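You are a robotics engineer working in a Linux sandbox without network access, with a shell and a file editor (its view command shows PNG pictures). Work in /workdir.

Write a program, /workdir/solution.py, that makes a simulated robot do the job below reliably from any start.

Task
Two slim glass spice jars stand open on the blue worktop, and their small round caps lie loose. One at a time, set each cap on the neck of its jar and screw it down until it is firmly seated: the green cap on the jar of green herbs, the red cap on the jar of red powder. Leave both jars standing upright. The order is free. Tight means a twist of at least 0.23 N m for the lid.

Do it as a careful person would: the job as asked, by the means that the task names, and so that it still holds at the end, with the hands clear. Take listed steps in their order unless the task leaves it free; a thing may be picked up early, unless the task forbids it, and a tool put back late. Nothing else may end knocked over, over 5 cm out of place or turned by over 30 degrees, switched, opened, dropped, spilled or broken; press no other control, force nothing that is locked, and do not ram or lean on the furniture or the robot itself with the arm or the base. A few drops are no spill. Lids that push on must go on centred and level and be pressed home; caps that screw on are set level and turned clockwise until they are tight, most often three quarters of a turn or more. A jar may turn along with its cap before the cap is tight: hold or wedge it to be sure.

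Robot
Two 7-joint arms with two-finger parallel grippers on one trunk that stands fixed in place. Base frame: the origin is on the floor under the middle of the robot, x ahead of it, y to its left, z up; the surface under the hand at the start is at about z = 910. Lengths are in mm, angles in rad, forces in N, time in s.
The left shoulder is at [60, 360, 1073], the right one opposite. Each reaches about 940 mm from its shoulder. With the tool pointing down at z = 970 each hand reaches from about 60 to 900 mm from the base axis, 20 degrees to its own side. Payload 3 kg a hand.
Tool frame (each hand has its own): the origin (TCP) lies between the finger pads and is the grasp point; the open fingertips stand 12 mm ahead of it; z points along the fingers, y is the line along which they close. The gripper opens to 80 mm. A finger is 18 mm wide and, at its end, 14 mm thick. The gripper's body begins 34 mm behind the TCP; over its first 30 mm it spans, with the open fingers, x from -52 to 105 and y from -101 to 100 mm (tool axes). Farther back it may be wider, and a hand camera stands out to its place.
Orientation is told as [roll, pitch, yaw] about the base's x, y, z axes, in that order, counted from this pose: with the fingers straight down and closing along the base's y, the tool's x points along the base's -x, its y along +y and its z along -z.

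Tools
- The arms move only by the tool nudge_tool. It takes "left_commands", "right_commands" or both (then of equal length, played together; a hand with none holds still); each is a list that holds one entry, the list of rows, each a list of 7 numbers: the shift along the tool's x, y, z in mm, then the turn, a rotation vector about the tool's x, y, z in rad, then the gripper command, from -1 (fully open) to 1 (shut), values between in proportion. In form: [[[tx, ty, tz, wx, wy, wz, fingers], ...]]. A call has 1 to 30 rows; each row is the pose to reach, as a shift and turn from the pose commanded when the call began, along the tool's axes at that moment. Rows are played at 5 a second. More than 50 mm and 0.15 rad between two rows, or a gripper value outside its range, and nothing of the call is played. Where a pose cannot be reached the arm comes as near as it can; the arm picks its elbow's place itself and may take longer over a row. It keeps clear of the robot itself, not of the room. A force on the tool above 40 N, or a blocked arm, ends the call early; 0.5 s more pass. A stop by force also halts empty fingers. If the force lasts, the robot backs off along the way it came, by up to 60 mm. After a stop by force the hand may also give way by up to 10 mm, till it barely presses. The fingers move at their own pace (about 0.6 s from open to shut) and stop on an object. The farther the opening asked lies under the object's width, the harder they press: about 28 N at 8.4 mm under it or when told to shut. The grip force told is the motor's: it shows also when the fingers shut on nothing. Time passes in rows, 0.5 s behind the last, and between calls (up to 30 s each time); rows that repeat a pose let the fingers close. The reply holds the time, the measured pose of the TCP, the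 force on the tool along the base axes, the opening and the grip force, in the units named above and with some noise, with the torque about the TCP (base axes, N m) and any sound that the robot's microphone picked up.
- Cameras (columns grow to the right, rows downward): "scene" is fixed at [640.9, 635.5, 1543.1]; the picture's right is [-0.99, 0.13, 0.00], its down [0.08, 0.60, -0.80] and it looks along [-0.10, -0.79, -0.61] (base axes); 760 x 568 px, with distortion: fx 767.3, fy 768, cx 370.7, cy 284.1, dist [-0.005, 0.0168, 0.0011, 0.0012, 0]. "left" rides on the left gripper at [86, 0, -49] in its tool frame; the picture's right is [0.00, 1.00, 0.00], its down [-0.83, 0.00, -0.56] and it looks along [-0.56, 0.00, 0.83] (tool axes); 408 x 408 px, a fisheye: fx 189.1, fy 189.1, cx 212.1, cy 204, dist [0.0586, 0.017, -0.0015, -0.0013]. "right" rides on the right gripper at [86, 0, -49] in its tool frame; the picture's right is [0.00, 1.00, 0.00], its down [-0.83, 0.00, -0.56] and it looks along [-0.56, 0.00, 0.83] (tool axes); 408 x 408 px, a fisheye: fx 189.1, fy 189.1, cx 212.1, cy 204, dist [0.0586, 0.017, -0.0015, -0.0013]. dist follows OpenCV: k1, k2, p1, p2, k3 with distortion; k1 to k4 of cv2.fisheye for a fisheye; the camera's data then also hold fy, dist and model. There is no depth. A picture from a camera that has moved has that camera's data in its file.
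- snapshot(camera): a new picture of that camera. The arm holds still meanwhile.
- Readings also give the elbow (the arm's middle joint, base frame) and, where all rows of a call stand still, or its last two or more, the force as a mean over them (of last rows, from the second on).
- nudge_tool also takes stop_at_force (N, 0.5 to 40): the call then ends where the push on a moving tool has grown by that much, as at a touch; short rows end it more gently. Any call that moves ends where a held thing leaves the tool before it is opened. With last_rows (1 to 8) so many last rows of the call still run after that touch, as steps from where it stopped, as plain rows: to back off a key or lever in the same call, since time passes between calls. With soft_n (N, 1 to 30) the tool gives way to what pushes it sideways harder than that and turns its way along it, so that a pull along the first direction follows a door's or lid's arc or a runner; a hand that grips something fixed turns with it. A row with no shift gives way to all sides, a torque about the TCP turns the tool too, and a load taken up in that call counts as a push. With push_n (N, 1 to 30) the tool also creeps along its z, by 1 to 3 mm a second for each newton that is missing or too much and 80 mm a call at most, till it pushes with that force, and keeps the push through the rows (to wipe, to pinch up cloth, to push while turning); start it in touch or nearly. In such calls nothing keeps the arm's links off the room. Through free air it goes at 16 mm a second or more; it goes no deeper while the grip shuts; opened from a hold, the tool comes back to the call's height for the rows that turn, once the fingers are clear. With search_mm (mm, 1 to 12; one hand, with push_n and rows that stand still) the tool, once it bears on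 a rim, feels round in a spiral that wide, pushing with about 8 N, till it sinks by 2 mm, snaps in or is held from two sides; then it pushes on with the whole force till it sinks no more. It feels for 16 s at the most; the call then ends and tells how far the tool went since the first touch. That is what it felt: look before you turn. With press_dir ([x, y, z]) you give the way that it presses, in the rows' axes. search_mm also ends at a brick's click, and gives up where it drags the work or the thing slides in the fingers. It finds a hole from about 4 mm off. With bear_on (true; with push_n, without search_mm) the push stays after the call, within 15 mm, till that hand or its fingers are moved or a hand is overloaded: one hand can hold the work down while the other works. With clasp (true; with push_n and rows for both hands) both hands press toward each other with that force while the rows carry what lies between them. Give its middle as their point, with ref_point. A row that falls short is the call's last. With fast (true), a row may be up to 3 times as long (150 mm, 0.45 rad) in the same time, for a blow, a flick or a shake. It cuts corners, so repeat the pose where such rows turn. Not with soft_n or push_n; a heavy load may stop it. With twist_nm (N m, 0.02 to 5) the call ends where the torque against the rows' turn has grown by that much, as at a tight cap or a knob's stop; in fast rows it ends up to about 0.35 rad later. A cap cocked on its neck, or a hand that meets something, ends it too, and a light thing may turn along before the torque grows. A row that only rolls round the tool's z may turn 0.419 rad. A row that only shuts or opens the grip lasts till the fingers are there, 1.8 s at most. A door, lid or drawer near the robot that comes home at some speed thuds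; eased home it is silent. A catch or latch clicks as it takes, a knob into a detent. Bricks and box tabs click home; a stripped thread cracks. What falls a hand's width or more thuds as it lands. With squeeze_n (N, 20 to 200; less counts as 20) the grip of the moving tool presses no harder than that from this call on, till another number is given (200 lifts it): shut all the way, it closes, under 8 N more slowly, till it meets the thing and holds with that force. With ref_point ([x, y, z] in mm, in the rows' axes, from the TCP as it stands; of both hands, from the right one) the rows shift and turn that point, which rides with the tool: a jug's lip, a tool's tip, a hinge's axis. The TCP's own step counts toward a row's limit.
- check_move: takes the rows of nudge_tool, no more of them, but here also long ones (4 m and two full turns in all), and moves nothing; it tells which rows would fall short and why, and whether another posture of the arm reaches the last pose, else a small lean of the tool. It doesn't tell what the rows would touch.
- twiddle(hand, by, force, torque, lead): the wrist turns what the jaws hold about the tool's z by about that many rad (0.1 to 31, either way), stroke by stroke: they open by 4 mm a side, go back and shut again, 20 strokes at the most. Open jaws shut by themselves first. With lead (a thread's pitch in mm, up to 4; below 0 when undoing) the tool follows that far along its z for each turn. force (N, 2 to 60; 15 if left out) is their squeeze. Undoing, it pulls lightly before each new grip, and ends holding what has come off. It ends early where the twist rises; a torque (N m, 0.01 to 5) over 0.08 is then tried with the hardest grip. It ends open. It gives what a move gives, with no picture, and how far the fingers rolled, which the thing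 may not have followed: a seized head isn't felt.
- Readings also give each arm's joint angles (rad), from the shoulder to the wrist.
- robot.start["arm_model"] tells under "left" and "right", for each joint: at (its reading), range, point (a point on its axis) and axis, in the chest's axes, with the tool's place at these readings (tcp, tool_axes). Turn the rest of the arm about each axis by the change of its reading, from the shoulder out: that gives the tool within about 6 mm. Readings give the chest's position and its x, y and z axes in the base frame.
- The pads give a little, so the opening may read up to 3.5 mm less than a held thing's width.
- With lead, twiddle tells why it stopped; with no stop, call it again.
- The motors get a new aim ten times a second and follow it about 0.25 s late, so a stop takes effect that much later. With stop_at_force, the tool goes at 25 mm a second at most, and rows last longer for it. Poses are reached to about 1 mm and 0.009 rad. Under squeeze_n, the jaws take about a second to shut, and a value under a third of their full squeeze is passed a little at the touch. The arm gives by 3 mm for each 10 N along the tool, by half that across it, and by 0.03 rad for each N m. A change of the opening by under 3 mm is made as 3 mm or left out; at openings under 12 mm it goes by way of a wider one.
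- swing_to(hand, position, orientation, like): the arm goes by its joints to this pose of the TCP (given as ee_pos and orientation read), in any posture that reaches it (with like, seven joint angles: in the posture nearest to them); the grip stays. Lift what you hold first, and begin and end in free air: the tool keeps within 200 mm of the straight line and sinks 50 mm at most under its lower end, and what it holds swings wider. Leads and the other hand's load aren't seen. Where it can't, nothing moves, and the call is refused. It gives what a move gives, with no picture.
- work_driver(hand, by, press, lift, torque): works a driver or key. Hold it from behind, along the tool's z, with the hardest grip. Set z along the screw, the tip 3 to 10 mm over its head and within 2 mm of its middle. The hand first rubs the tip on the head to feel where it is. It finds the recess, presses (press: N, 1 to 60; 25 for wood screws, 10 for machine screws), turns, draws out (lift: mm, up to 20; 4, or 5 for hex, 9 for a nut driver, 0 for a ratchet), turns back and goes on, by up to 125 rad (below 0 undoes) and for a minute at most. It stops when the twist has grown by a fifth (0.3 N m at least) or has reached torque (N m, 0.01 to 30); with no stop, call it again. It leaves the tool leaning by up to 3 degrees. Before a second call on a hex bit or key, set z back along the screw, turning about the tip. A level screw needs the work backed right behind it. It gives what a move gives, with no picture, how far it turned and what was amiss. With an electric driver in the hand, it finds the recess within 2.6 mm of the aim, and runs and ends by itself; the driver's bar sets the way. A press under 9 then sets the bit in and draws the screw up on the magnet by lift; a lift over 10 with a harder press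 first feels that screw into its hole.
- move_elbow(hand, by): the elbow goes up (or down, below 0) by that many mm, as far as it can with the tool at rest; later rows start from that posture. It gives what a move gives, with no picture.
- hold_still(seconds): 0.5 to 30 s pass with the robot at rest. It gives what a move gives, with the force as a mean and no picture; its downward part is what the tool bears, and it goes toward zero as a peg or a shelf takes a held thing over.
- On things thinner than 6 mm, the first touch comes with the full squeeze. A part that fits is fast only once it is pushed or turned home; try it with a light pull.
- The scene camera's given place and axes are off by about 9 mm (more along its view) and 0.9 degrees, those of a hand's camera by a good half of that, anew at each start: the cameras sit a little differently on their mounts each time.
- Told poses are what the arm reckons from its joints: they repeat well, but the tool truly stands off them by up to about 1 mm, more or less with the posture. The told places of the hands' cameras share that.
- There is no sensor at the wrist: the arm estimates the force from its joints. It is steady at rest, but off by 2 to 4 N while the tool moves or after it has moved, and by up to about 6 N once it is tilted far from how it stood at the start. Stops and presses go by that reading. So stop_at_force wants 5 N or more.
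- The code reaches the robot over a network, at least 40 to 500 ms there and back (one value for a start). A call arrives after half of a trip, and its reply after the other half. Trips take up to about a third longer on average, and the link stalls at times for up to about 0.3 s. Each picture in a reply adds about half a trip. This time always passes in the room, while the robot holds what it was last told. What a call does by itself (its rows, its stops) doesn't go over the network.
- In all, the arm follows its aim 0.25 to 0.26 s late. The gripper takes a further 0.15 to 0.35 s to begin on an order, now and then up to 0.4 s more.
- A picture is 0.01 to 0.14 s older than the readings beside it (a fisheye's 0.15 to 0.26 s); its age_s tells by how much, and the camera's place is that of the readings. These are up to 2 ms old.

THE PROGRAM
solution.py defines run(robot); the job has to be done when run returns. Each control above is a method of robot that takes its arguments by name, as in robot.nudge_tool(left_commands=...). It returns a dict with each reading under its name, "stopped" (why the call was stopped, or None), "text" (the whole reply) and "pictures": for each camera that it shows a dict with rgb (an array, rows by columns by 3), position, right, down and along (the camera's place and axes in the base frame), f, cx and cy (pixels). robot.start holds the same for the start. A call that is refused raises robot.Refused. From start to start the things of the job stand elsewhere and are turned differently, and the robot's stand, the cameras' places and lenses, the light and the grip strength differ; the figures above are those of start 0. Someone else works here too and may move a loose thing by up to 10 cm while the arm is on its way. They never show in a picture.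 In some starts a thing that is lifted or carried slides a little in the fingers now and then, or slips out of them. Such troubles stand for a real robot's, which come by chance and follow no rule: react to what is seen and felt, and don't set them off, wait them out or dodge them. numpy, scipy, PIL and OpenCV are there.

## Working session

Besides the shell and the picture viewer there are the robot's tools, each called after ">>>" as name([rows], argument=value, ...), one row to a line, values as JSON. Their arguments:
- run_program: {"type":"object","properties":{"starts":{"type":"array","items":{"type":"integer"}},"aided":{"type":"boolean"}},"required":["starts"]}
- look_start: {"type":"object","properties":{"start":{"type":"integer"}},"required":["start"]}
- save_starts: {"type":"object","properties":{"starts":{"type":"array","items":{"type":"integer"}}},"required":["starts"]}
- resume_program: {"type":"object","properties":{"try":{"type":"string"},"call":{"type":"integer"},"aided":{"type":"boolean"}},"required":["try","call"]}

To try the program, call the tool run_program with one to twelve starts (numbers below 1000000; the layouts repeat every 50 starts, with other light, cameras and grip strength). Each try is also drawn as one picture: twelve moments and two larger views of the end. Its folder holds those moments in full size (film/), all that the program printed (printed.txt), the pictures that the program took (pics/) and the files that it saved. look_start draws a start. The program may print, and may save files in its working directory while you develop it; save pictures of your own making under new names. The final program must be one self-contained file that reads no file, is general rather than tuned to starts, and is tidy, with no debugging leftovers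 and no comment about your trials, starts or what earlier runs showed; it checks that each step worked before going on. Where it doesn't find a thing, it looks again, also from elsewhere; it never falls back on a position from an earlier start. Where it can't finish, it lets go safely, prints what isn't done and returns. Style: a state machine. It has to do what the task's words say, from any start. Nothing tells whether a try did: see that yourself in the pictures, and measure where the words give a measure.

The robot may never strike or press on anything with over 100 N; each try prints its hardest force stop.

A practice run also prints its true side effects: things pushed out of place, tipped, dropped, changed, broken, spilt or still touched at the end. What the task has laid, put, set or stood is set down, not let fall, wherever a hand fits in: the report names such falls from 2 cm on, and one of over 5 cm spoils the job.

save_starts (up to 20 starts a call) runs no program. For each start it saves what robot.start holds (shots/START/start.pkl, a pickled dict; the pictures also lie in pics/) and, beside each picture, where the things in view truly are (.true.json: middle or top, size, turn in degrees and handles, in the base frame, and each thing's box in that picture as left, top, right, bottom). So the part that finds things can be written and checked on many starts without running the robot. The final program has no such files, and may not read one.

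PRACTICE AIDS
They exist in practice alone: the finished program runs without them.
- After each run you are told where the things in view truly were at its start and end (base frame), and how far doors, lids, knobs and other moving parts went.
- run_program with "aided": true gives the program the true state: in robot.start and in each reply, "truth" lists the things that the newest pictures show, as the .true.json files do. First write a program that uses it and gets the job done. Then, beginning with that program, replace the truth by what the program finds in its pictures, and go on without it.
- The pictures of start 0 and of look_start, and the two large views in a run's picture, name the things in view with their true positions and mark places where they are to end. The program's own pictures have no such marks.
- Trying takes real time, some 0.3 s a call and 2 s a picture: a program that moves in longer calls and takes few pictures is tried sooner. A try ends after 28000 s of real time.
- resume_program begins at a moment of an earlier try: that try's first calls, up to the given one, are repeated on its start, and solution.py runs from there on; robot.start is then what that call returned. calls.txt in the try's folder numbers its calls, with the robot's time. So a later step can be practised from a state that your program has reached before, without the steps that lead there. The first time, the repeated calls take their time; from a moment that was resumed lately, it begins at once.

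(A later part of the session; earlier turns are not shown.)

```bash
cd /workdir; cat src/d_arms.py src/e_job.py
```

```text
# --------------------------------------------------------------------- moving

FINGERS_DOWN = np.diag([-1.0, 1.0, -1.0])
SHUT = 0.0
# Postures, as joint angles: for a hand that points down, and for a level hand that leaves room for the other arm.
ELBOW_UP = [0.0, -0.9, 0.0, 2.5, 0.0, 1.6, 0.0]
ELBOW_OUT = [-0.2, 0.5, 0.5, 1.9, 1.5, 1.2, 0.7]


class Trouble(Exception):
    """A step didn't work out; the hands have to be cleared and the scene looked at anew."""


class Arms:
    """The two arms, moved from pose to pose."""

    def __init__(self, robot):
        self.robot, self.now = robot, robot.start
        self.facing = dict.fromkeys(HANDS, np.pi)
        self.opening = dict.fromkeys(HANDS, 80.0)
        self.mounts = {hand: Mount(robot.start["pictures"][hand], self.frame(hand)[1]) for hand in HANDS}
        self.failed = []

    def frame(self, hand):
        axes = Rotation.from_euler("xyz", self.now[hand + "_orientation"]).as_matrix() @ FINGERS_DOWN
        return np.array(self.now[hand + "_ee_pos"], float), axes

    def pose(self, hand):
        tcp, axes = self.frame(hand)
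        turn = (np.arctan2(axes[0, 1], -axes[1, 1]) - self.facing[hand] + np.pi) % (2 * np.pi) - np.pi
        return Pose(tcp + PAD * axes[:, 2], self.facing[hand] + turn, np.arctan2(-axes[2, 0], -axes[2, 2]))

    def width(self, hand):
        return self.now[hand + "_width"]

    def view(self, hand, picture=None):
        picture = picture or self.robot.snapshot(camera=hand)["pictures"][hand]
        return View(picture, self.mounts[hand], *self.frame(hand), self.width(hand))

    def play(self, hand, rows, **options):
        """Plays rows of shifts and turns; tells whether the call was stopped."""
        command = 1.0 - self.opening[hand] / 40.0
        rows = [[float(v) for v in row] + [command] for row in rows]
        try:
            self.now = self.robot.nudge_tool(**{hand + "_commands": [rows]}, **options)
        except self.robot.Refused as refusal:
            raise Trouble(f"a move of the {hand} hand was refused: {refusal}") from None
        self.facing[hand] = self.pose(hand).facing
        return bool(self.now["stopped"])

    def still(self, hand, count, **options):
        return self.play(hand, np.zeros((count, 6)), **options)

    def fingers(self, hand, opening):
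        if opening != self.opening[hand]:
            self.opening[hand] = opening
            self.still(hand, 1)

    def downward(self, hand):
        """Straight down, in the tool's axes."""
        return [float(v) for v in -self.frame(hand)[1][2]]

    def move(self, hand, goal, step=40.0, roll=0.0, **options):
        """Goes straight to a pose, rolled about the fingers as asked; tells whether it was stopped on the way."""
        start = self.pose(hand)
        rolled = Rotation.from_matrix(tool_axes(start.facing, start.lean).T @ self.frame(hand)[1]).as_rotvec()
        to_roll = np.array([0.0, 0.0, roll]) - rolled
        turn = np.hypot(goal.facing - start.facing, goal.lean - start.lean) + length(to_roll)
        count = int(max(length(goal.pads - start.pads) / step, turn / 0.11)) + 1
        calls = int(max(count / 28.0, turn / 2.0)) + 1
        for shares in np.array_split(np.arange(1, count + 1) / count, calls):
            way = between(start, goal, shares)
            tcp, axes = self.frame(hand)
            aims = tool_axes(way.facing, way.lean) @ turned(rolled + shares[:, None] * to_roll)
            shifts = (way.pads - PAD * aims[:, :, 2] - tcp) @ axes
            if self.play(hand, np.hstack([shifts, Rotation.from_matrix(axes.T @ aims).as_rotvec()]), **options):
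                return True
        return False

    def go(self, hand, goal, step=40.0, within=3.0, **options):
        """Goes to a pose and makes sure that the hand got there."""
        for _ in range(2):
            if self.move(hand, goal, step, **options):
                break
            now = self.pose(hand)
            if length(now.pads - goal.pads) < within and abs(now.facing - goal.facing) + abs(now.lean - goal.lean) < 0.03:
                return
        else:
            if length(now.pads - goal.pads) < 3.0 and abs(now.facing - goal.facing) + abs(now.lean - goal.lean) < 0.05:
                return
        self.failed.append((hand, goal))
        raise Trouble(f"the {hand} hand didn't get to its place: {self.now['stopped'] or 'out of reach'}")

    def swing(self, hand, goal, like):
        """Goes to a pose in free air by the joints, in the posture nearest to the given one, if it can."""
        axes = tool_axes(goal.facing, goal.lean)
        orientation = Rotation.from_matrix(axes @ FINGERS_DOWN).as_euler("xyz")
        try:
            self.now = self.robot.swing_to(hand=hand, position=(goal.pads - PAD * axes[:, 2]).tolist(),
                                           orientation=orientation.tolist(), like=like)
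            self.facing[hand] = goal.facing
        except self.robot.Refused:
            self.move(hand, goal)

    def height(self, hand, z, step=40.0, **options):
        """Goes straight up or down; tells whether it was stopped on the way."""
        pose = self.pose(hand)
        return self.move(hand, pose._replace(pads=point(pose.pads, z)), step, **options)

    def travel(self, hand, goal):
        """Goes to a pose over the top of everything."""
        if self.pose(hand).pads[2] < TRAVEL_Z - 35.0:
            self.height(hand, TRAVEL_Z - 30.0)
        self.go(hand, goal)

    def park(self, hand):
        """Takes a hand out of the way; by the joints where its posture bars the straight way."""
        if length(self.pose(hand).pads - PARK[hand].pads) > 10.0:
            try:
                self.travel(hand, PARK[hand])
            except Trouble:
                self.height(hand, PARK[hand].pads[2])
                self.swing(hand, PARK[hand], ELBOW_UP)
                self.go(hand, PARK[hand])


# -------------------------------------------------------------------- the job

# Where the hands look from: hand, place and facings in degrees. The later ones are for what is still missing.
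STATIONS = [("left", (550.0, 70.0), (225, 135, 45)), ("right", (600.0, -220.0), (135, 225, 315)),
            ("right", (700.0, -400.0), (120, 210, 300)), ("left", (700.0, 200.0), (240, 150, 60)),
            ("right", (440.0, -330.0), (120, 210, 300)), ("left", (440.0, 180.0), (240, 150, 60))]
LOOK_Z = TABLE + 260.0
WIDTHS = {"cap": (35.5, 40.0), "neck": (29.5, 36.5), "body": (39.0, 45.0)}
HOVER = 5.0         # how far above the worktop a thing is shifted
LEG = 30.0          # how far a jar is carried between two looks at it
PLAY = 1.0          # how far off the neck's middle a cap still goes on
AIMS = np.stack(np.meshgrid(*[np.linspace(-6.0, 6.0, 49)] * 2), -1)
TWIST = 0.5
CROSSED = np.pi / 4  # with both hands rolled by this much, their fingers fit round one cap
MAX_TROUBLES, MAX_SHIFTS, MAX_TAPS, MAX_TURN = 20, 24, 25, 15.0


def named(thing):
    return f"the {thing.colour} {thing.kind}"


class Job:
    """The state machine: each state does one step, checks it and returns the next state."""

    def __init__(self, robot):
        self.arms = Arms(robot)
        self.scene = Scene(self.arms.mounts.values())
        self.views = [self.arms.view(hand, robot.start["pictures"][hand]) for hand in HANDS]
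        self.open = list(COLOURS)
        self.step = None
        self.taken_at = None    # the pose in which the carried cap was gripped
        self.aim = None         # where the pads have to be for that cap to be over the neck
        self.shifts = 0

    def run(self):
        state, troubles = self.survey, 0
        while state and troubles < MAX_TROUBLES + 3:
            try:
                state = state()
            except Trouble as trouble:
                print(f"{state.__name__}: {trouble}")
                troubles += 1
                state = self.recover if troubles < MAX_TROUBLES else self.leave
        print("Not screwed on: " + " and ".join(self.open) if self.open else "Both caps are on tight.")

    # What the states have in common

    @property
    def jar(self):
        return Thing("jar", self.step.colour)

    @property
    def holder(self):
        return self.step.holder

    @property
    def turner(self):
        return other(self.step.holder)

    def look(self, hand):
        """A new view, which must not show bare worktop where something stood."""
        view = self.arms.view(hand)
        for thing in self.scene.index:
            if view.bare(thing, self.scene[thing]):
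                raise Trouble(f"{named(thing)} is no longer where it was")
        return view

    def confirm(self, hand, thing):
        """A new view, which must show the thing where it is believed to be."""
        view = self.look(hand)
        if view.fit(thing, self.scene[thing], 6.0) is None:
            self.arms.failed.append((hand, self.arms.pose(hand)))
            raise Trouble(f"{named(thing)} doesn't show where it should")
        return view

    def pinpoint(self, hand, thing, grip):
        """Measures a thing's place from two sides with an upright hand, which ends over it."""
        above = at(grip, self.scene[thing], TRAVEL_Z)
        views = []
        for facing in (grip.facing + np.copysign(np.pi / 2, neutral(hand, above) - grip.facing), grip.facing):
            self.arms.travel(hand, above._replace(facing=facing))
            views.append(self.look(hand))
        if not self.scene.measure(views, [thing]):
            self.arms.failed.append((hand, grip))
            raise Trouble(f"{named(thing)} doesn't show where it should")

    def holds(self, hand, part):
        return WIDTHS[part][0] < self.arms.width(hand) < WIDTHS[part][1]

    def feel(self, hand, part):
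        if not self.holds(hand, part):
            raise Trouble(f"the {hand} hand doesn't hold the {part}: its opening is {self.arms.width(hand):.1f}")

    def grip(self, hand, part):
        self.arms.fingers(hand, SHUT)
        self.feel(hand, part)

    def take(self, hand, thing, grip):
        """Comes down on a thing from above, looks at it once more and grips it; returns that view."""
        place, z = self.scene[thing], grip.pads[2]
        top = TABLE + HEIGHT[thing.kind]
        self.arms.go(hand, at(grip, place, top + 25.0), 20.0, stop_at_force=8)
        view = self.confirm(hand, thing) if thing.kind == "jar" else self.look(hand)
        self.arms.go(hand, at(grip, place, z + 12.0), 5.0, stop_at_force=8)
        self.arms.go(hand, at(grip, place), 4.0, within=0.8, stop_at_force=8)
        self.grip(hand, part_of(thing, self.scene.capped))
        return view

    def set_down(self, hand, z):
        """Lowers what the hand holds till it stands on the worktop, and lets go."""
        self.arms.height(hand, z - 3.0, 1.5, stop_at_force=5)
        self.arms.fingers(hand, SPAN)

    def hang(self, hand, jar, lift):
        """Where a held jar's foot is seen, counted from the fingers."""
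        pose = self.arms.pose(hand)
        found = self.arms.view(hand).fit(jar, pose.pads[:2], 6.0, lift)
        if found is None:
            self.arms.failed.append((hand, pose))
            raise Trouble(f"{named(jar)} doesn't hang straight in the fingers")
        return found.place - pose.pads[:2]

    def carry(self, hand, thing, start, path):
        """Carries a thing just above the worktop; a jar is watched for sliding in the fingers."""
        hung = self.hang(hand, thing, 0.0) if thing.kind == "jar" else None
        self.arms.height(hand, start.pads[2] + HOVER, 2.5)
        for here, there in zip([start.pads[:2]] + path, path):
            for place in np.linspace(here, there, int(length(there - here) / LEG) + 2)[1:]:
                self.arms.go(hand, at(start, place, start.pads[2] + HOVER), 8.0)
                self.feel(hand, part_of(thing, self.scene.capped))
                if hung is not None and length(self.hang(hand, thing, HOVER) - hung) > 3.5:
                    raise Trouble(f"{named(thing)} has slid in the fingers")

    def turn(self, angle, step):
        """Turns the cap clockwise under a light push: (angle turned, whether the twist stopped it)."""
        before, down = self.arms.pose(self.turner), np.array(self.arms.downward(self.turner))
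        rows = [[0, 0, 0, *(a * down)] for a in np.linspace(0.0, angle, int(np.ceil(abs(angle) / step)) + 1)[1:]]
        self.arms.play(self.turner, rows, ref_point=[0.0, 0.0, PAD], push_n=6, press_dir=down.tolist(), twist_nm=TWIST)
        return before.facing - self.arms.pose(self.turner).facing, "torque" in (self.arms.now["stopped"] or "")

    def let_go_of_cap(self):
        """Takes the push off the cap before opening, which would else flick the jar."""
        self.arms.still(self.turner, 4, push_n=1, press_dir=self.arms.downward(self.turner))
        self.arms.fingers(self.turner, SPAN)

    def let_go_of_jar(self, hand):
        pose = self.arms.pose(hand)
        self.arms.fingers(hand, 80.0)
        self.arms.move(hand, pose._replace(pads=pose.pads - STAND_OFF * heading(pose.facing)), 15.0)

    def clear_hands(self):
        """Puts a carried cap back, lets go of everything and takes both hands out of the way."""
        home, self.taken_at = self.taken_at, None
        if home is not None and self.arms.width(self.step.hand) > WIDTHS["cap"][0]:
            self.arms.height(self.step.hand, CARRY_Z, 10.0)
            self.arms.go(self.step.hand, at(home, home.pads, CARRY_Z), 25.0)
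            self.arms.height(self.step.hand, home.pads[2] + 10.0, 10.0, stop_at_force=6)
            self.set_down(self.step.hand, home.pads[2])
        for hand in HANDS:
            pose = self.arms.pose(hand)
            if pose.lean < -1.0 and pose.pads[2] < TRAVEL_Z:
                if self.arms.opening[hand] == SHUT:
                    self.let_go_of_jar(hand)
                self.arms.height(hand, TRAVEL_Z + 10.0)
            elif self.arms.opening[hand] == SHUT:
                self.arms.fingers(hand, SPAN)
            self.arms.park(hand)

    # The states

    def survey(self):
        """Finds everything anew, from more stations while something is missing."""
        views, self.views = self.views, []
        for number, (hand, place, facings) in enumerate(STATIONS):
            self.arms.park(other(hand))
            for facing in np.radians(facings):
                self.arms.travel(hand, Pose(point(place, LOOK_Z), facing, 0.0))
                views.append(self.arms.view(hand))
            if number:
                missing = self.scene.find(views, set(COLOURS) - set(self.open))
                if not missing:
                    return self.choose
        print("Not found: " + ", ".join(map(named, missing)))
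        return self.leave

    def choose(self):
        """Picks the next step from where everything stands."""
        planner = Planner(self.scene, self.arms.failed)
        self.step = planner.next_step(self.open) if self.open else planner.way_back()
        if self.step is None and self.open:
            raise Trouble("no way found to get at the jars and caps")
        if self.step is None or self.shifts >= MAX_SHIFTS:
            return self.leave
        if isinstance(self.step, Shift):
            return self.shift
        return self.hold_jar if self.step.colour in self.scene.capped else self.fetch_cap

    def shift(self):
        """Takes a jar or a cap to a better place, or a jar back."""
        thing, hand, grip, path = self.step
        self.shifts += 1
        self.arms.park(other(hand))
        self.arms.opening[hand] = SPAN
        above = at(grip, grip.pads, TRAVEL_Z)
        self.arms.travel(hand, above if in_reach(hand, above) else at(grip, grip.pads, TRAVEL_Z - 30.0))
        self.scene.measure([self.look(hand)], [thing])
        self.take(hand, thing, grip)
        start = self.arms.pose(hand)
        try:
            self.carry(hand, thing, start, path)
        finally:
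            self.set_down(hand, start.pads[2])
        self.scene.put(thing, self.arms.pose(hand).pads)
        self.arms.height(hand, TRAVEL_Z)
        self.scene.measure([self.confirm(hand, thing)], [thing])
        return self.choose

    def fetch_cap(self):
        """Takes the cap and brings it over the neck."""
        colour, hand, grip = self.step[:3]
        cap = Thing("cap", colour)
        self.arms.park(other(hand))
        self.arms.opening[hand] = SPAN
        self.pinpoint(hand, self.jar, grip)
        self.pinpoint(hand, cap, grip)
        view = self.take(hand, cap, grip)
        self.taken_at, place, ahead = self.arms.pose(hand), self.scene.remove(cap), heading(grip.facing)[:2]
        self.aim = self.scene[self.jar] - ahead * ((place - self.taken_at.pads[:2]) @ ahead)
        self.arms.height(hand, CARRY_Z)
        self.feel(hand, "cap")
        if view.upside_down(place):
            return self.turn_over
        self.arms.go(hand, at(grip, self.aim, CARRY_Z))
        self.feel(hand, "cap")
        self.confirm(hand, self.jar)
        return self.set_on

    def turn_over(self):
        """Passes a cap that lay upside down to the other hand, which sets it down the right way up."""
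        giver, taker = self.step.hand, other(self.step.hand)
        goal = Planner(self.scene, self.arms.failed).free_place(taker, Thing("cap", self.step.colour))
        if goal is None:
            raise Trouble("there is no free place for the cap")
        self.arms.travel(giver, MEETING)
        self.arms.opening[taker] = SPAN
        for hand, back in ((giver, 0.0), (taker, STAND_OFF)):
            self.arms.swing(hand, meeting(hand, 2 * back)._replace(lean=HOLD_LEAN), ELBOW_OUT)
            self.arms.go(hand, meeting(hand, back), within=0.8, roll=CROSSED)
        if not self.arms.move(taker, meeting(taker), 5.0, roll=CROSSED, stop_at_force=8):
            self.arms.fingers(taker, SHUT)
        if self.holds(taker, "cap"):
            self.step, self.taken_at = self.step._replace(hand=taker), goal
        empty = other(self.step.hand)
        self.arms.fingers(empty, SPAN)
        self.arms.move(empty, meeting(empty, 2 * STAND_OFF), 15.0, roll=CROSSED)
        self.arms.park(empty)
        self.arms.go(self.step.hand, MEETING)
        if empty == taker:
            raise Trouble(f"the {taker} hand didn't get the cap")
        return self.recover

    def set_on(self):
        """Lowers the cap over the neck; where it lands on the rim, tries the likeliest place not yet tried."""
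        colour, hand, grip = self.step[:3]
        aims = self.aim + AIMS
        chance = (1.0 + (length(AIMS) / 2.5) ** 2) ** -3
        on_rim = self.taken_at.pads[2] + RIM - TABLE
        z = on_rim + 8.0
        for _ in range(MAX_TAPS):
            best = np.unravel_index(cv2.GaussianBlur(chance, (0, 0), 2.5).argmax(), chance.shape)
            self.arms.go(hand, at(grip, aims[best], z), 5.0, within=0.4)
            touched = self.arms.height(hand, on_rim - 18.0, 2.0, stop_at_force=5)
            self.feel(hand, "cap")
            pads = self.arms.pose(hand).pads
            if not touched:
                raise Trouble("the cap meets no neck")
            if pads[2] < on_rim - 4.5:
                self.taken_at = None
                self.arms.fingers(hand, SPAN)
                self.scene.capped.add(colour)
                return self.hold_jar
            chance[length(aims - pads[:2]) < PLAY] *= 0.1
            z = pads[2] + 3.0
            self.arms.height(hand, z, 3.0)
        raise Trouble("the cap doesn't go over the neck")

    def hold_jar(self):
        """The holder grips the jar's body from the side."""
        place, bearing = self.scene[self.jar], self.step.bearing
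        self.arms.park(self.turner)
        self.arms.park(self.holder)
        self.arms.opening[self.holder] = 80.0
        self.arms.swing(self.holder, holding(place, bearing, STAND_OFF, LOOK_Z), ELBOW_OUT)
        self.arms.go(self.holder, holding(place, bearing, STAND_OFF, TRAVEL_Z + 10.0))
        self.look(self.holder)
        self.arms.go(self.holder, holding(place, bearing, STAND_OFF), 10.0, stop_at_force=10)
        if not self.scene.shows_cap([self.confirm(self.holder, self.jar)], self.step.colour):
            raise Trouble(f"the cap doesn't show on {named(self.jar)}")
        self.arms.go(self.holder, holding(place, bearing), 8.0, within=0.8, stop_at_force=10)
        self.grip(self.holder, "body")
        pads, ahead = self.arms.pose(self.holder).pads[:2], heading(bearing)[:2]
        self.scene.put(self.jar, pads + ahead * ((place - pads) @ ahead))
        return self.screw

    def screw(self):
        """Turns the cap stroke by stroke till the twist stops it twice in the same place."""
        start = Pose(point(self.scene[self.jar], TURN_Z), self.step.bearing + STROKE_START, TURN_LEAN)
        self.arms.opening[self.turner] = SPAN
        self.arms.travel(self.turner, at(start, start.pads, TRAVEL_Z))
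        self.arms.go(self.turner, at(start, start.pads, TURN_Z + 25.0), 20.0, stop_at_force=8)
        self.arms.go(self.turner, at(start, start.pads, TURN_Z + 8.0), 5.0, stop_at_force=8)
        total = 0.0
        while total < MAX_TURN:
            self.arms.go(self.turner, at(start, start.pads, TURN_Z - min(0.57 * total, 3.0)), within=0.8)
            self.grip(self.turner, "cap")
            self.feel(self.holder, "body")
            angle, stopped = self.turn(STROKE, 0.1 if total < 2.5 else 0.05)
            if stopped:
                more, stopped = self.turn(0.3, 0.025)
                angle += more
            total += angle
            self.feel(self.turner, "cap")
            self.let_go_of_cap()
            if stopped:
                print("total", round(total, 2), round(more, 2))
                return self.release
        raise Trouble("the cap doesn't get tight")

    def release(self):
        """Lets go of the jar and makes sure that it stands with its cap on."""
        self.arms.height(self.turner, TRAVEL_Z)
        self.arms.park(self.turner)
        self.let_go_of_jar(self.holder)
        if not self.scene.shows_cap([self.confirm(self.holder, self.jar)], self.step.colour):
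            raise Trouble(f"the cap doesn't show on {named(self.jar)}")
        self.open.remove(self.step.colour)
        self.clear_hands()
        return self.choose

    def recover(self):
        self.clear_hands()
        return self.survey

    def leave(self):
        self.clear_hands()


def run(robot):
    Job(robot).run()
```

```bash
cd /workdir/dev; ls; cat harness.py t_flip.py lg.py prof.py q10.py ed.py
```

```text
al.py
bad.pkl
c2.py
c3.py
col.py
cr.py
cr2.py
data.py
ds
ds.py
dsl.py
e1.py
e10.py
e2.py
e3.py
e4.py
e5.py
e6.py
e7.py
e8.py
e9.py
ed.py
exp_head.py
fe.py
ff.py
geo.py
harness.py
holds.py
k1.py
k2.py
kin.py
lg.py
lib0.py
list.py
m_left0.png
m_right0.png
m_scene0.png
m_scene1.png
mk.sh
mont.py
mounts.py
p1.py
pres.py
prof.py
q1.py
q10.py
q2.py
q3.py
q4.py
q5.py
q6.py
q7.py
q8.py
q9.py
show.py
show2.py
sm.py
sol.py
src_v1
src_v2
src_v3
t_flip.py
taps.py
v1.py
v2.py
z.png
z2.png


# ---- development harness
import pickle, sys, traceback
class Spy:
    def __init__(s, r):
        s.r, s.start, s.Refused, s.log = r, r.start, r.Refused, [('start', {}, dict(r.start), [], {})]
        s.job = None
    def __getattr__(s, name):
        f = getattr(s.r, name)
        def call(**k):
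            rep = f(**k)
            fr, st = sys._getframe(1), []
            while fr: st.append(fr.f_code.co_name); fr = fr.f_back
            j = s.job; extra = {}
            if j: extra = dict(places={tuple(t): j.scene[t].copy() for t in j.scene.index}, mounts=[m.error.copy() for m in j.scene.mounts], step=repr(j.step), open=list(j.open), opening=dict(j.arms.opening))
            s.log.append((name, k, dict(rep), st[:st.index('run')][::-1], extra))
            return rep
        return call
def run(robot):
    spy = Spy(robot)
    try:
        spy.job = Job(spy); spy.job.run()
    finally:
        for e in spy.log:
            if 'pictures' in e[2]: e[2]['pictures'] = {c: p for c, p in e[2]['pictures'].items() if c != 'scene'}
        pickle.dump(spy.log, open('log.pkl', 'wb'))
_n = [0]
def _ud(self, place):
    _n[0] += 1
    if _n[0] > 1: raise SystemExit
    return True
View.upside_down = _ud
_run = run
def run(robot):
    try: _run(robot)
    except SystemExit: pass
import pickle,sys,numpy as np,cv2
np.set_printoptions(precision=1,suppress=True,linewidth=220)
def load(d):
    if not d.startswith('/'): d='/workdir/runs/'+d
    return pickle.load(open(d+'/log.pkl','rb'))
def truth(r): return [(t['name'][:3],t['centre'],t.get('tilt')) for t in r.get('truth') or [] if t['name'] in('lid','spice jar')]
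if __name__=='__main__':
    L=load(sys.argv[1]); a=int(sys.argv[2]) if len(sys.argv)>2 else 0; b=int(sys.argv[3]) if len(sys.argv)>3 else 9999
    seen=[]; step=None; n=0; ims=[]
    for i,(name,k,r,st,ex) in enumerate(L):
        new=[t for t in truth(r) if not any(t[0]==s[0] and np.abs(np.array(t[1])-s[1]).max()<.5 and t[2]==s[2] for s in seen)]
        seen=[s for s in seen if not any(t[0]==s[0] and np.abs(np.array(t[1])-s[1]).max()<20 for t in new)]+new
        if not a<=i<b: continue
        if ex.get('step')!=step: step=ex.get('step'); print('   STEP',(step or '').replace('array','').replace('np.float64','')[:200])
        h=k.get('camera') or k.get('hand') or ('left' if 'left_commands' in k else 'right')
        w='/'.join(s for s in st if s not in('play','move','still','view','call'))
        tr=' '.join(f'{t[0]}{[int(v) for v in t[1]]}{"/%d"%t[2] if t[2] else ""}' for t in new).replace(', ',',')
        if name=='snapshot':
            print(i,w,'PIC',h[0],tr); im=r['pictures'][h]['rgb'][:,:,::-1].copy(); cv2.putText(im,f'{i} {st[0]} {h}',(3,16),0,.55,(0,255,255),2); ims.append(im)
        elif name!='start':
            print(i,w,h[0],f"t{r['time']:.0f}",np.array(r[h+'_ee_pos']),'F',np.array(r[h+'_ft_force']).round(),'w',r[h+'_width'],(r['stopped'] or '')[:75].replace('stopped in ','').replace('the force on the tool changed by as much','touch'),tr,[l[:80] for l in r['text'].split('\n') if not l.startswith(('left','right','chest','time','stopped','stops so'))] or '')
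        else: print(tr)
    ims=ims[:20]
    if ims:
        while len(ims)%5: ims.append(ims[0]*0)
        cv2.imwrite('/workdir/dev/z.png',np.vstack([np.hstack(ims[i:i+5]) for i in range(0,len(ims),5)]))
from lg import *
from sol import *
def mkview(L,i):
    name,k,r,st,ex=L[i]; h=k['camera']
    j=i
    while h+'_ee_pos' not in L[j][2]: j-=1
    now=L[j][2]
    fr=lambda now:(np.array(now[h+'_ee_pos'],float),Rotation.from_euler("xyz", now[h+"_orientation"]).as_matrix() @ FINGERS_DOWN)
    m=Mount(L[0][2]['pictures'][h],fr(L[0][2])[1]); m.error=ex['mounts'][HANDS.index(h)].copy()
    return View(r['pictures'][h],m,*fr(now),now[h+'_width'])
if __name__=='__main__':
    L=load('012_start0'); ims=[]
    for i,c in ((46,[770,-229,4]),(111,[703,84,0]),(40,[765,32,0])):
        v=mkview(L,i); im=cv2.resize(v.rgb.astype(np.uint8)[:,:,::-1],None,fx=4,fy=4,interpolation=cv2.INTER_CUBIC)
        c=np.array(c,float); aw=unit(point(c-v.origin,0)); sd=np.cross(UP,aw); uv=[]
        for z in range(0,101,10):
            for s in (-1,1):
                p=v.pixels(c+(910+z)*UP+s*21.5*sd); q=tuple((p*4+1.5).astype(int)); uv.append(q); cv2.circle(im,q,2,(0,255,255),-1)
                if s>0: cv2.putText(im,str(z),(q[0]+8,q[1]),0,.45,(0,255,255))
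        m=np.mean(uv,0).astype(int); ims.append(cv2.getRectSubPix(im,(560,760),(float(m[0]),float(m[1]))))
    cv2.imwrite('z.png',np.hstack(ims))
from lg import *
np.set_printoptions(precision=2)
L=load(sys.argv[1])
for i,(n,k,r,st,ex) in enumerate(L):
    if st[:1] in(['turn_over'],['recover']) and int(sys.argv[2])<=i<int(sys.argv[3]):
        h=k.get('hand') or ('left' if 'left_commands' in k else 'right')
        print(i,'/'.join(st[:3]).replace('clear_hands','ch').replace('turn_over','to').replace('/move',''),h[0],np.round(r[h+'_ee_pos']),r[h+'_orientation'],r[h+'_width'],np.round(r[h+'_joint angles'],1),np.round(r[h+'_ft_force']),(r['stopped'] or '')[:60],[l[:120] for l in r['text'].split('\n') if not l.startswith(('left','right','chest','time','stopped','stops so'))] or '',[t[1:] for t in truth(r) if t[0]=='lid' and (t[1][2]>925 or t[2])])
def sub(f,a,b,n=1):
    f='/workdir/src/'+f; s=open(f).read(); assert s.count(a)==n,(f,a,s.count(a)); open(f,'w').write(s.replace(a,b))
```

```bash
cd /workdir/dev; cat ../runs/038_start20/printed.txt | head -30; python lg.py 038_start20 0 130 | cut -c1-220
```

```text
fetch_cap: the green cap doesn't show where it should
fetch_cap: the green cap doesn't show where it should
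fetch_cap: the green cap doesn't show where it should
fetch_cap: the green cap doesn't show where it should
fetch_cap: the green cap doesn't show where it should
fetch_cap: the green cap doesn't show where it should
fetch_cap: the green cap doesn't show where it should
fetch_cap: the green cap doesn't show where it should
fetch_cap: the green cap doesn't show where it should
fetch_cap: the green cap doesn't show where it should
fetch_cap: the left hand doesn't hold the cap: its opening is 41.2
fetch_cap: the green cap doesn't show where it should
fetch_cap: the green cap doesn't show where it should
fetch_cap: the green cap doesn't show where it should
fetch_cap: the green cap doesn't show where it should
fetch_cap: the green cap doesn't show where it should
fetch_cap: the green cap doesn't show where it should
fetch_cap: the green cap doesn't show where it should
fetch_cap: the green cap doesn't show where it should
fetch_cap: the green cap doesn't show where it should
Not screwed on: green and red
spi[642,151,960] spi[631,-38,960] lid[520,-19,919] lid[520,181,919]
   STEP None
1 survey/park/travel/go r t3 [ 329.6 -429.5 1202.9] F [-0. -1.  0.] w 79.9   
2 survey/travel/go l t5 [ 549.7   69.7 1173.5] F [ 2.  1. -2.] w 79.9   
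3 survey PIC l 
4 survey/travel/go l t9 [ 550.    70.5 1173.3] F [ 1.  0. -1.] w 79.9   
5 survey PIC l 
6 survey/travel/go l t12 [ 550.5   70.3 1174.2] F [ 2.  0. -2.] w 79.9   
7 survey PIC l 
8 survey/park/travel/go l t15 [ 439.6  249.5 1187.7] F [2. 2. 0.] w 79.9   
9 survey/park/travel/go l t18 [ 330.   430.  1204.9] F [ 2. -1. -2.] w 79.9   
10 survey/travel/go r t21 [ 600.1 -220.3 1173.1] F [ 0. -1.  0.] w 79.9   
11 survey PIC r 
12 survey/travel/go r t24 [ 599.5 -219.9 1174.5] F [-1.  0. -1.] w 79.9   
13 survey PIC r 
14 survey/travel/go r t28 [ 600.  -220.5 1172.9] F [ 2. -2.  1.] w 79.9   
15 survey PIC r 
   STEP Capping(colour='green', hand='left', grip=Pose(pads=([520.66275925, 181.16290893, 920.        ]), facing=(0.7853981633974483), lean=0.0), holder='left', bearing=(4.4505895925855405))
16 fetch_cap/park/travel/go r t34 [ 465.1 -324.8 1188.3] F [ 2. -1. -2.] w 79.9   
17 fetch_cap/park/travel/go r t36 [ 330.4 -430.1 1203.4] F [ 2. -0.  0.] w 79.9   
18 fetch_cap/pinpoint/travel/go l t40 [ 640.1  153.1 1092.3] F [ 1.  1. -1.] w 60.1   
19 fetch_cap/pinpoint/look PIC l 
20 fetch_cap/pinpoint/travel/go l t44 [ 641.4  149.9 1092.7] F [ 1.  2. -1.] w 60.1   
21 fetch_cap/pinpoint/look PIC l 
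22 fetch_cap/pinpoint/travel/go l t48 [ 520.1  181.6 1093.8] F [ 3.  1. -1.] w 60.1   
23 fetch_cap/pinpoint/look PIC l 
24 fetch_cap/pinpoint/travel/go l t51 [ 521.4  181.1 1093.6] F [ 1.  1. -0.] w 60.1   
25 fetch_cap/pinpoint/look PIC l 
26 fetch_cap/take/go l t58 [520.6 180.5 957.1] F [1. 1. 0.] w 60.1   
27 fetch_cap/take/look PIC l 
28 fetch_cap/take/go l t59 [520.5 181.5 934.7] F [-0.  2.  0.] w 60.1   
29 fetch_cap/take/go l t60 [520.7 181.2 923.9] F [ 0.  2. -1.] w 60.1   
30 fetch_cap/take/grip/fingers l t62 [520.7 181.1 923.9] F [ 0.  2. -1.] w 38.3   
31 fetch_cap/height l t63 [ 520.5  182.  1043.3] F [ 2.  1. -1.] w 38.3  lid[520,181,1038] 
32 turn_over/travel/height l t64 [ 520.5  181.5 1063.4] F [ 2.  1. -2.] w 38.3  lid[520,181,1059] 
33 turn_over/travel/go l t67 [ 540.6   90.9 1118.9] F [ 1.  1. -1.] w 38.3  lid[541,90,1114] 
34 turn_over/travel/go l t69 [ 560.3    0.2 1174.1] F [-0.  0. -1.] w 38.3  lid[561,0,1169]/1 
35 turn_over/swing l t73 [ 559.9    4.2 1170.8] F [ 2. -4. -3.] w 38.3  lid[560,-1,1170]/83 
36 turn_over/go l t75 [ 560.     5.1 1169.7] F [ 3. -3. -3.] w 38.3  lid[560,0,1169]/90 
37 turn_over/swing r t78 [ 560.1 -114.7 1170.8] F [ 0. -2.  2.] w 79.9   
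38 turn_over/go r t80 [ 559.5  -59.2 1169.4] F [-0. -3.  2.] w 60.1   
39 turn_over/go r t81 [ 560.3  -60.1 1170.4] F [ 0. -3.  2.] w 60.1   
40 turn_over r t84 [ 560.1   -3.5 1169.8] F [ 0. -3.  2.] w 60.1   
41 turn_over/fingers r t86 [ 560.3   -3.5 1169.6] F [ 1. -3.  1.] w 38.3  lid[560,0,1170]/90 
   STEP Capping(colour='green', hand='right', grip=Pose(pads=([520.66275925, 181.16290893, 920.        ]), facing=(0.7853981633974483), lean=0.0), holder='left', bearing=(4.4505895925855405))
42 turn_over/fingers l t87 [ 559.8    4.7 1169.7] F [ 5. -3. -3.] w 60.1   
43 turn_over l t89 [ 559.8  114.3 1169.8] F [ 5. -4. -3.] w 60.1   
44 turn_over/park/travel/go l t92 [ 446.4  272.6 1188. ] F [ 2. -1. -4.] w 60.1   
45 turn_over/park/travel/go l t96 [ 331.7  430.4 1203.1] F [ 2.  2. -1.] w 60.1  lid[560,0,1169]/90 
46 turn_over/go r t99 [ 561.6   -2.2 1172. ] F [-1. -1.  1.] w 38.3  lid[560,-1,1170]/135 
47 turn_over/go r t102 [ 560.1   -0.  1174.4] F [1. 1. 2.] w 38.3  lid[560,0,1171]/179 
48 recover/clear_hands/height r t106 [ 559.9    0.3 1043.7] F [1. 0. 1.] w 38.3  lid[560,0,1040]/179 
49 recover/clear_hands/go r t107 [ 500.6  130.3 1042.5] F [ 0. -0.  2.] w 38.3  lid[501,130,1039]/179 
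50 recover/clear_hands/height r t110 [501.2 130.4 979.3] F [-0.  0.  1.] w 0.0 row 7 (right hand): the held thing left the tool; the commanded  lid[511,128,930]/90 
51 recover/clear_hands/set_down/height r t114 [500.5 130.6 961. ] F [-0. -0.  2.] w 0.0 row 16 (right hand): touch as lid[511,127,929]/89 
52 recover/clear_hands/set_down/fingers r t115 [500.8 130.3 960.6] F [0. 1. 2.] w 60.4  lid[515,114,930]/90 
53 recover/clear_hands/park/travel/height r t117 [ 500.9  130.  1063.3] F [-0. -0. -1.] w 60.4   
54 recover/clear_hands/park/travel/go r t121 [ 330.4 -428.1 1207.8] F [ 2. -0.  1.] w 60.4   
55 recover/clear_hands/park/travel/go r t123 [ 330.2 -430.3 1203.4] F [ 1. -0. -1.] w 60.4   
56 survey/travel/go l t126 [ 549.5   70.7 1173.4] F [ 2. -0. -1.] w 60.1   
57 survey PIC l 
58 survey/travel/go l t130 [ 549.8   69.8 1173.7] F [ 2.  1. -1.] w 60.1   
59 survey PIC l 
60 survey/travel/go l t134 [ 550.8   69.6 1173.8] F [ 1. -0. -2.] w 60.1   
61 survey PIC l 
62 survey/park/travel/go l t137 [ 440.3  249.8 1188.5] F [ 3.  0. -2.] w 60.1   
63 survey/park/travel/go l t140 [ 330.8  430.3 1204. ] F [2. 0. 0.] w 60.1   
64 survey/travel/go r t143 [ 600.3 -223.  1174.9] F [ 0. -0.  1.] w 60.4   
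65 survey/travel/go r t144 [ 601.  -218.9 1173.1] F [1. 0. 1.] w 60.4   
66 survey PIC r 
67 survey/travel/go r t148 [ 600.1 -219.9 1173.8] F [ 1. -2.  1.] w 60.4   
68 survey PIC r 
69 survey/travel/go r t152 [ 599.8 -219.8 1173.5] F [-0. -1.  1.] w 60.4   
70 survey PIC r 
   STEP Capping(colour='green', hand='left', grip=Pose(pads=([517.12648925, 115.81282066, 920.        ]), facing=(0.7853981633974483), lean=0.0), holder='left', bearing=(4.4505895925855405))
71 fetch_cap/park/travel/go r t157 [ 464.8 -324.6 1188.6] F [1. 1. 1.] w 60.4   
72 fetch_cap/park/travel/go r t159 [ 330.1 -430.6 1203.8] F [ 1. -0.  0.] w 60.4   
73 fetch_cap/pinpoint/travel/go l t162 [ 640.9  150.9 1095.9] F [ 1. -0. -0.] w 60.1   
74 fetch_cap/pinpoint/look PIC l 
75 fetch_cap/pinpoint/travel/go l t166 [ 640.4  152.9 1093.3] F [-0.  1. -1.] w 60.1   
76 fetch_cap/pinpoint/look PIC l 
77 fetch_cap/pinpoint/travel/go l t170 [ 516.6  115.3 1093.6] F [ 1.  1. -0.] w 60.1   
78 fetch_cap/pinpoint/look PIC l 
79 fetch_cap/pinpoint/travel/go l t173 [ 517.6  115.6 1094. ] F [ 3.  0. -1.] w 60.1   
80 fetch_cap/pinpoint/look PIC l 
81 recover/clear_hands/park/travel/go l t176 [ 423.8  272.5 1148.7] F [ 1.  0. -3.] w 60.1   
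82 recover/clear_hands/park/travel/go l t179 [ 330.1  431.  1204.1] F [ 2. -1. -1.] w 60.1   
83 survey/travel/go l t182 [ 549.8   69.1 1175.6] F [ 0.  1. -2.] w 60.1   
84 survey PIC l 
85 survey/travel/go l t185 [ 549.9   69.7 1173.4] F [ 1.  1. -0.] w 60.1   
86 survey PIC l 
87 survey/travel/go l t189 [ 549.8   70.2 1173.8] F [ 2.  1. -1.] w 60.1   
88 survey PIC l 
89 survey/park/travel/go l t192 [ 439.2  249.7 1188. ] F [ 3. -0. -2.] w 60.1   
90 survey/park/travel/go l t195 [ 330.2  429.4 1203.3] F [ 2. -1. -1.] w 60.1   
91 survey/travel/go r t197 [ 600.1 -219.2 1173.8] F [ 2. -1.  0.] w 60.4   
92 survey PIC r 
93 survey/travel/go r t201 [ 600.1 -219.9 1174.4] F [ 1. -1. -0.] w 60.4   
94 survey PIC r 
95 survey/travel/go r t204 [ 600.  -220.3 1172.5] F [1. 1. 0.] w 60.4   
96 survey PIC r 
   STEP Capping(colour='green', hand='left', grip=Pose(pads=([507.93910092, 120.03889016, 920.        ]), facing=(1.308996938995747), lean=0.0), holder='left', bearing=(4.4505895925855405))
97 fetch_cap/park/travel/go r t210 [ 464.3 -324.8 1188.4] F [2. 0. 1.] w 60.4   
98 fetch_cap/park/travel/go r t212 [ 329.6 -430.6 1204.1] F [1. 1. 1.] w 60.4   
99 fetch_cap/pinpoint/travel/go l t215 [ 641.7  152.5 1094.7] F [ 2.  1. -0.] w 60.1   
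100 fetch_cap/pinpoint/look PIC l 
101 fetch_cap/pinpoint/travel/go l t219 [ 643.1  152.9 1093.6] F [ 1.  1. -1.] w 60.1   
102 fetch_cap/pinpoint/look PIC l 
103 fetch_cap/pinpoint/travel/go l t222 [ 508.1  118.7 1093.4] F [ 2.  0. -1.] w 60.1   
104 fetch_cap/pinpoint/look PIC l 
105 fetch_cap/pinpoint/travel/go l t226 [ 507.3  120.3 1093.3] F [ 1.  1. -1.] w 60.1   
106 fetch_cap/pinpoint/look PIC l 
107 recover/clear_hands/park/travel/go l t230 [ 329.2  430.4 1203.4] F [ 2. -1.  0.] w 60.1   
108 survey/travel/go l t233 [ 550.1   68.9 1173.6] F [1. 1. 0.] w 60.1   
109 survey PIC l 
110 survey/travel/go l t237 [ 550.2   70.4 1174.5] F [ 2. -0. -2.] w 60.1   
111 survey PIC l 
112 survey/travel/go l t240 [ 550.3   69.8 1172.9] F [1. 0. 0.] w 60.1   
113 survey PIC l 
114 survey/park/travel/go l t243 [ 438.9  249.9 1187.5] F [ 3. -1. -1.] w 60.1   
115 survey/park/travel/go l t246 [ 330.5  430.7 1204.1] F [ 4.  1. -1.] w 60.1   
116 survey/travel/go r t248 [ 600.  -219.8 1173.4] F [ 2. -2.  0.] w 60.4   
117 survey PIC r 
118 survey/travel/go r t252 [ 599.9 -220.3 1173.8] F [ 1. -0. -0.] w 60.4   
119 survey PIC r 
120 survey/travel/go r t255 [ 599.9 -219.9 1174. ] F [ 2. -1.  1.] w 60.4   
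121 survey PIC r 
   STEP Capping(colour='green', hand='left', grip=Pose(pads=([521.7293742 , 120.41034085, 920.        ]), facing=(2.356194490192345), lean=0.0), holder='left', bearing=(4.4505895925855405))
122 fetch_cap/park/travel/go r t261 [ 465.  -324.7 1188.5] F [ 2. -0.  1.] w 60.4   
123 fetch_cap/park/travel/go r t263 [ 330.7 -430.7 1204.7] F [ 0. -1.  0.] w 60.4   
124 fetch_cap/pinpoint/travel/go l t266 [ 487.   291.  1148.8] F [1. 2. 1.] w 60.1   
125 fetch_cap/pinpoint/travel/go l t269 [ 642.5  153.2 1094.3] F [ 1.  1. -1.] w 60.1   
126 fetch_cap/pinpoint/look PIC l 
127 fetch_cap/pinpoint/travel/go l t272 [ 644.   153.  1093.2] F [ 3.  1. -2.] w 60.1   
128 fetch_cap/pinpoint/look PIC l 
129 fetch_cap/pinpoint/travel/go l t276 [ 521.6  120.5 1093.5] F [ 2.  1. -0.] w 60.1   
```

```bash
cd /workdir/dev; python lg.py 038_start20 56 106 >/dev/null; cp z.png z2.png; cat ../runs/038_start33/printed.txt | head -30; python lg.py 038_start33 0 70 | cut -c1-200 | grep -v "survey/"
```

```text
fetch_cap: the red jar doesn't show where it should
recover: the left hand didn't get to its place: stopped in row 5 (left hand): the held thing left the tool; the commanded pose is now the measured one
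spi[662,-193,960] spi[527,-251,960] lid[573,20,919] lid[573,-180,919]
   STEP None
3 survey PIC l 
5 survey PIC l 
7 survey PIC l 
11 survey PIC r 
13 survey PIC r 
15 survey PIC r 
   STEP Capping(colour='red', hand='right', grip=Pose(pads=([ 572.921067  , -179.97384762,  920.        ]), facing=(3.4033920413889427), lean=0.0), holder='left', bearing=(4.974188368183839))
16 fetch_cap/pinpoint/travel/go r t33 [ 525.7 -251.8 1093.1] F [ 4.  1. -0.] w 60.0   
17 fetch_cap/pinpoint/look PIC r 
18 fetch_cap/pinpoint/travel/go r t37 [ 525.7 -252.4 1093.8] F [ 2.  2. -1.] w 60.0   
19 fetch_cap/pinpoint/look PIC r 
20 recover/clear_hands/park/travel/go r t40 [ 330.7 -430.1 1204.4] F [ 0. -0. -1.] w 60.0   
22 survey PIC l 
24 survey PIC l 
26 survey PIC l 
30 survey PIC r 
32 survey PIC r 
34 survey PIC r 
   STEP Capping(colour='red', hand='right', grip=Pose(pads=([ 572.69747752, -179.94984262,  920.        ]), facing=(3.4033920413889427), lean=0.0), holder='left', bearing=(4.974188368183839))
35 fetch_cap/pinpoint/travel/go r t72 [ 527.1 -252.5 1093.7] F [3. 2. 0.] w 60.0   
36 fetch_cap/pinpoint/look PIC r 
37 fetch_cap/pinpoint/travel/go r t76 [ 525.9 -252.2 1093.4] F [ 1. -0. -1.] w 60.0   
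38 fetch_cap/pinpoint/look PIC r 
39 fetch_cap/pinpoint/travel/go r t80 [ 572.5 -179.4 1093.9] F [ 2.  2. -1.] w 60.0   
40 fetch_cap/pinpoint/look PIC r 
41 fetch_cap/pinpoint/travel/go r t84 [ 572.6 -180.  1093. ] F [ 2.  0. -0.] w 60.0   
42 fetch_cap/pinpoint/look PIC r 
43 fetch_cap/take/go r t90 [ 572.3 -179.8  956.8] F [1. 1. 0.] w 60.0   
44 fetch_cap/take/look PIC r 
45 fetch_cap/take/go r t92 [ 572.3 -180.   935.9] F [ 1.  2. -0.] w 60.0   
46 fetch_cap/take/go r t94 [ 572.2 -180.1  922.7] F [ 3.  1. -0.] w 60.0   
47 fetch_cap/take/go r t95 [ 572.5 -180.2  923.7] F [ 3.  1. -0.] w 60.0   
48 fetch_cap/take/grip/fingers r t96 [ 573.  -179.7  923.6] F [ 2.  1. -0.] w 38.2   
49 fetch_cap/height r t98 [ 572.7 -180.  1043.7] F [ 1.  1. -1.] w 38.2  lid[573,-180,1039] 
50 turn_over/travel/height r t99 [ 572.8 -179.8 1063.3] F [ 1. -0. -2.] w 38.2  lid[573,-180,1059]/1 
51 turn_over/travel/go r t101 [ 561.4   -0.2 1175.1] F [ 3.  1. -0.] w 38.2  lid[561,0,1171] 
52 turn_over/swing r t106 [ 559.4   -4.4 1170.1] F [ 3.  2. -2.] w 38.2  lid[559,0,1169]/83 
53 turn_over/go r t108 [ 560.3   -4.6 1170.1] F [ 4. -0. -1.] w 38.2  lid[560,0,1170]/91 
54 turn_over/swing l t111 [ 560.3  114.1 1170.7] F [-0.  2.  2.] w 79.9  lid[561,0,1170]/90 
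55 turn_over/go l t114 [ 559.5   59.8 1169.1] F [-0.  3.  2.] w 60.0   
56 turn_over/go l t114 [ 559.8   59.4 1170.8] F [-1.  1.  2.] w 60.0  lid[560,0,1170]/90 
57 turn_over l t117 [ 560.9    4.1 1169.6] F [-0.  4.  2.] w 60.0  lid[561,0,1170]/90 
58 turn_over/fingers l t119 [ 560.6    4.4 1169.7] F [0. 4. 2.] w 38.6   
   STEP Capping(colour='red', hand='left', grip=Pose(pads=([ 572.69747752, -179.94984262,  920.        ]), facing=(3.4033920413889427), lean=0.0), holder='left', bearing=(4.974188368183839))
59 turn_over/fingers r t120 [ 560.4   -4.3 1170.2] F [ 5.  1. -1.] w 60.0  lid[560,0,1170]/90 
60 turn_over r t122 [ 560.2 -114.6 1170.6] F [ 6.  2. -0.] w 60.0   
61 turn_over/park/travel/go r t126 [ 447.5 -273.2 1188.2] F [ 3. -1. -1.] w 60.0  lid[561,0,1170]/90 
62 turn_over/park/travel/go r t129 [ 330.  -428.7 1203.2] F [2. 2. 1.] w 60.0   
63 turn_over/go l t133 [ 561.9    2.8 1172.8] F [-1.  2.  1.] w 38.6  lid[559,1,1170]/135 
64 turn_over/go l t136 [ 559.9   -1.2 1173. ] F [-1.  2.  1.] w 38.4  lid[561,0,1168]/179 
65 recover/clear_hands/height l t140 [ 559.9   -0.3 1043.9] F [0. 1. 0.] w 37.9  lid[561,0,1035]/180 
66 recover/clear_hands/go l t143 [ 634.8  -10.4 1042.7] F [ 0.  1. -1.] w 37.9  lid[636,-10,1034]/179 
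67 recover/clear_hands/go l t144 [ 663.9  -13.4 1044.5] F [ 0.  1. -0.] w 0.0 row 5 (left hand): the held thing left the tool; the commanded p lid[654,-14,919]/180 
68 recover/clear_hands/fingers l t146 [ 663.9  -13.5 1044.6] F [0. 1. 0.] w 60.5   
69 recover/clear_hands/park/travel/height l t147 [ 663.8  -13.3 1063. ] F [-1.  3. -1.] w 60.5   
```

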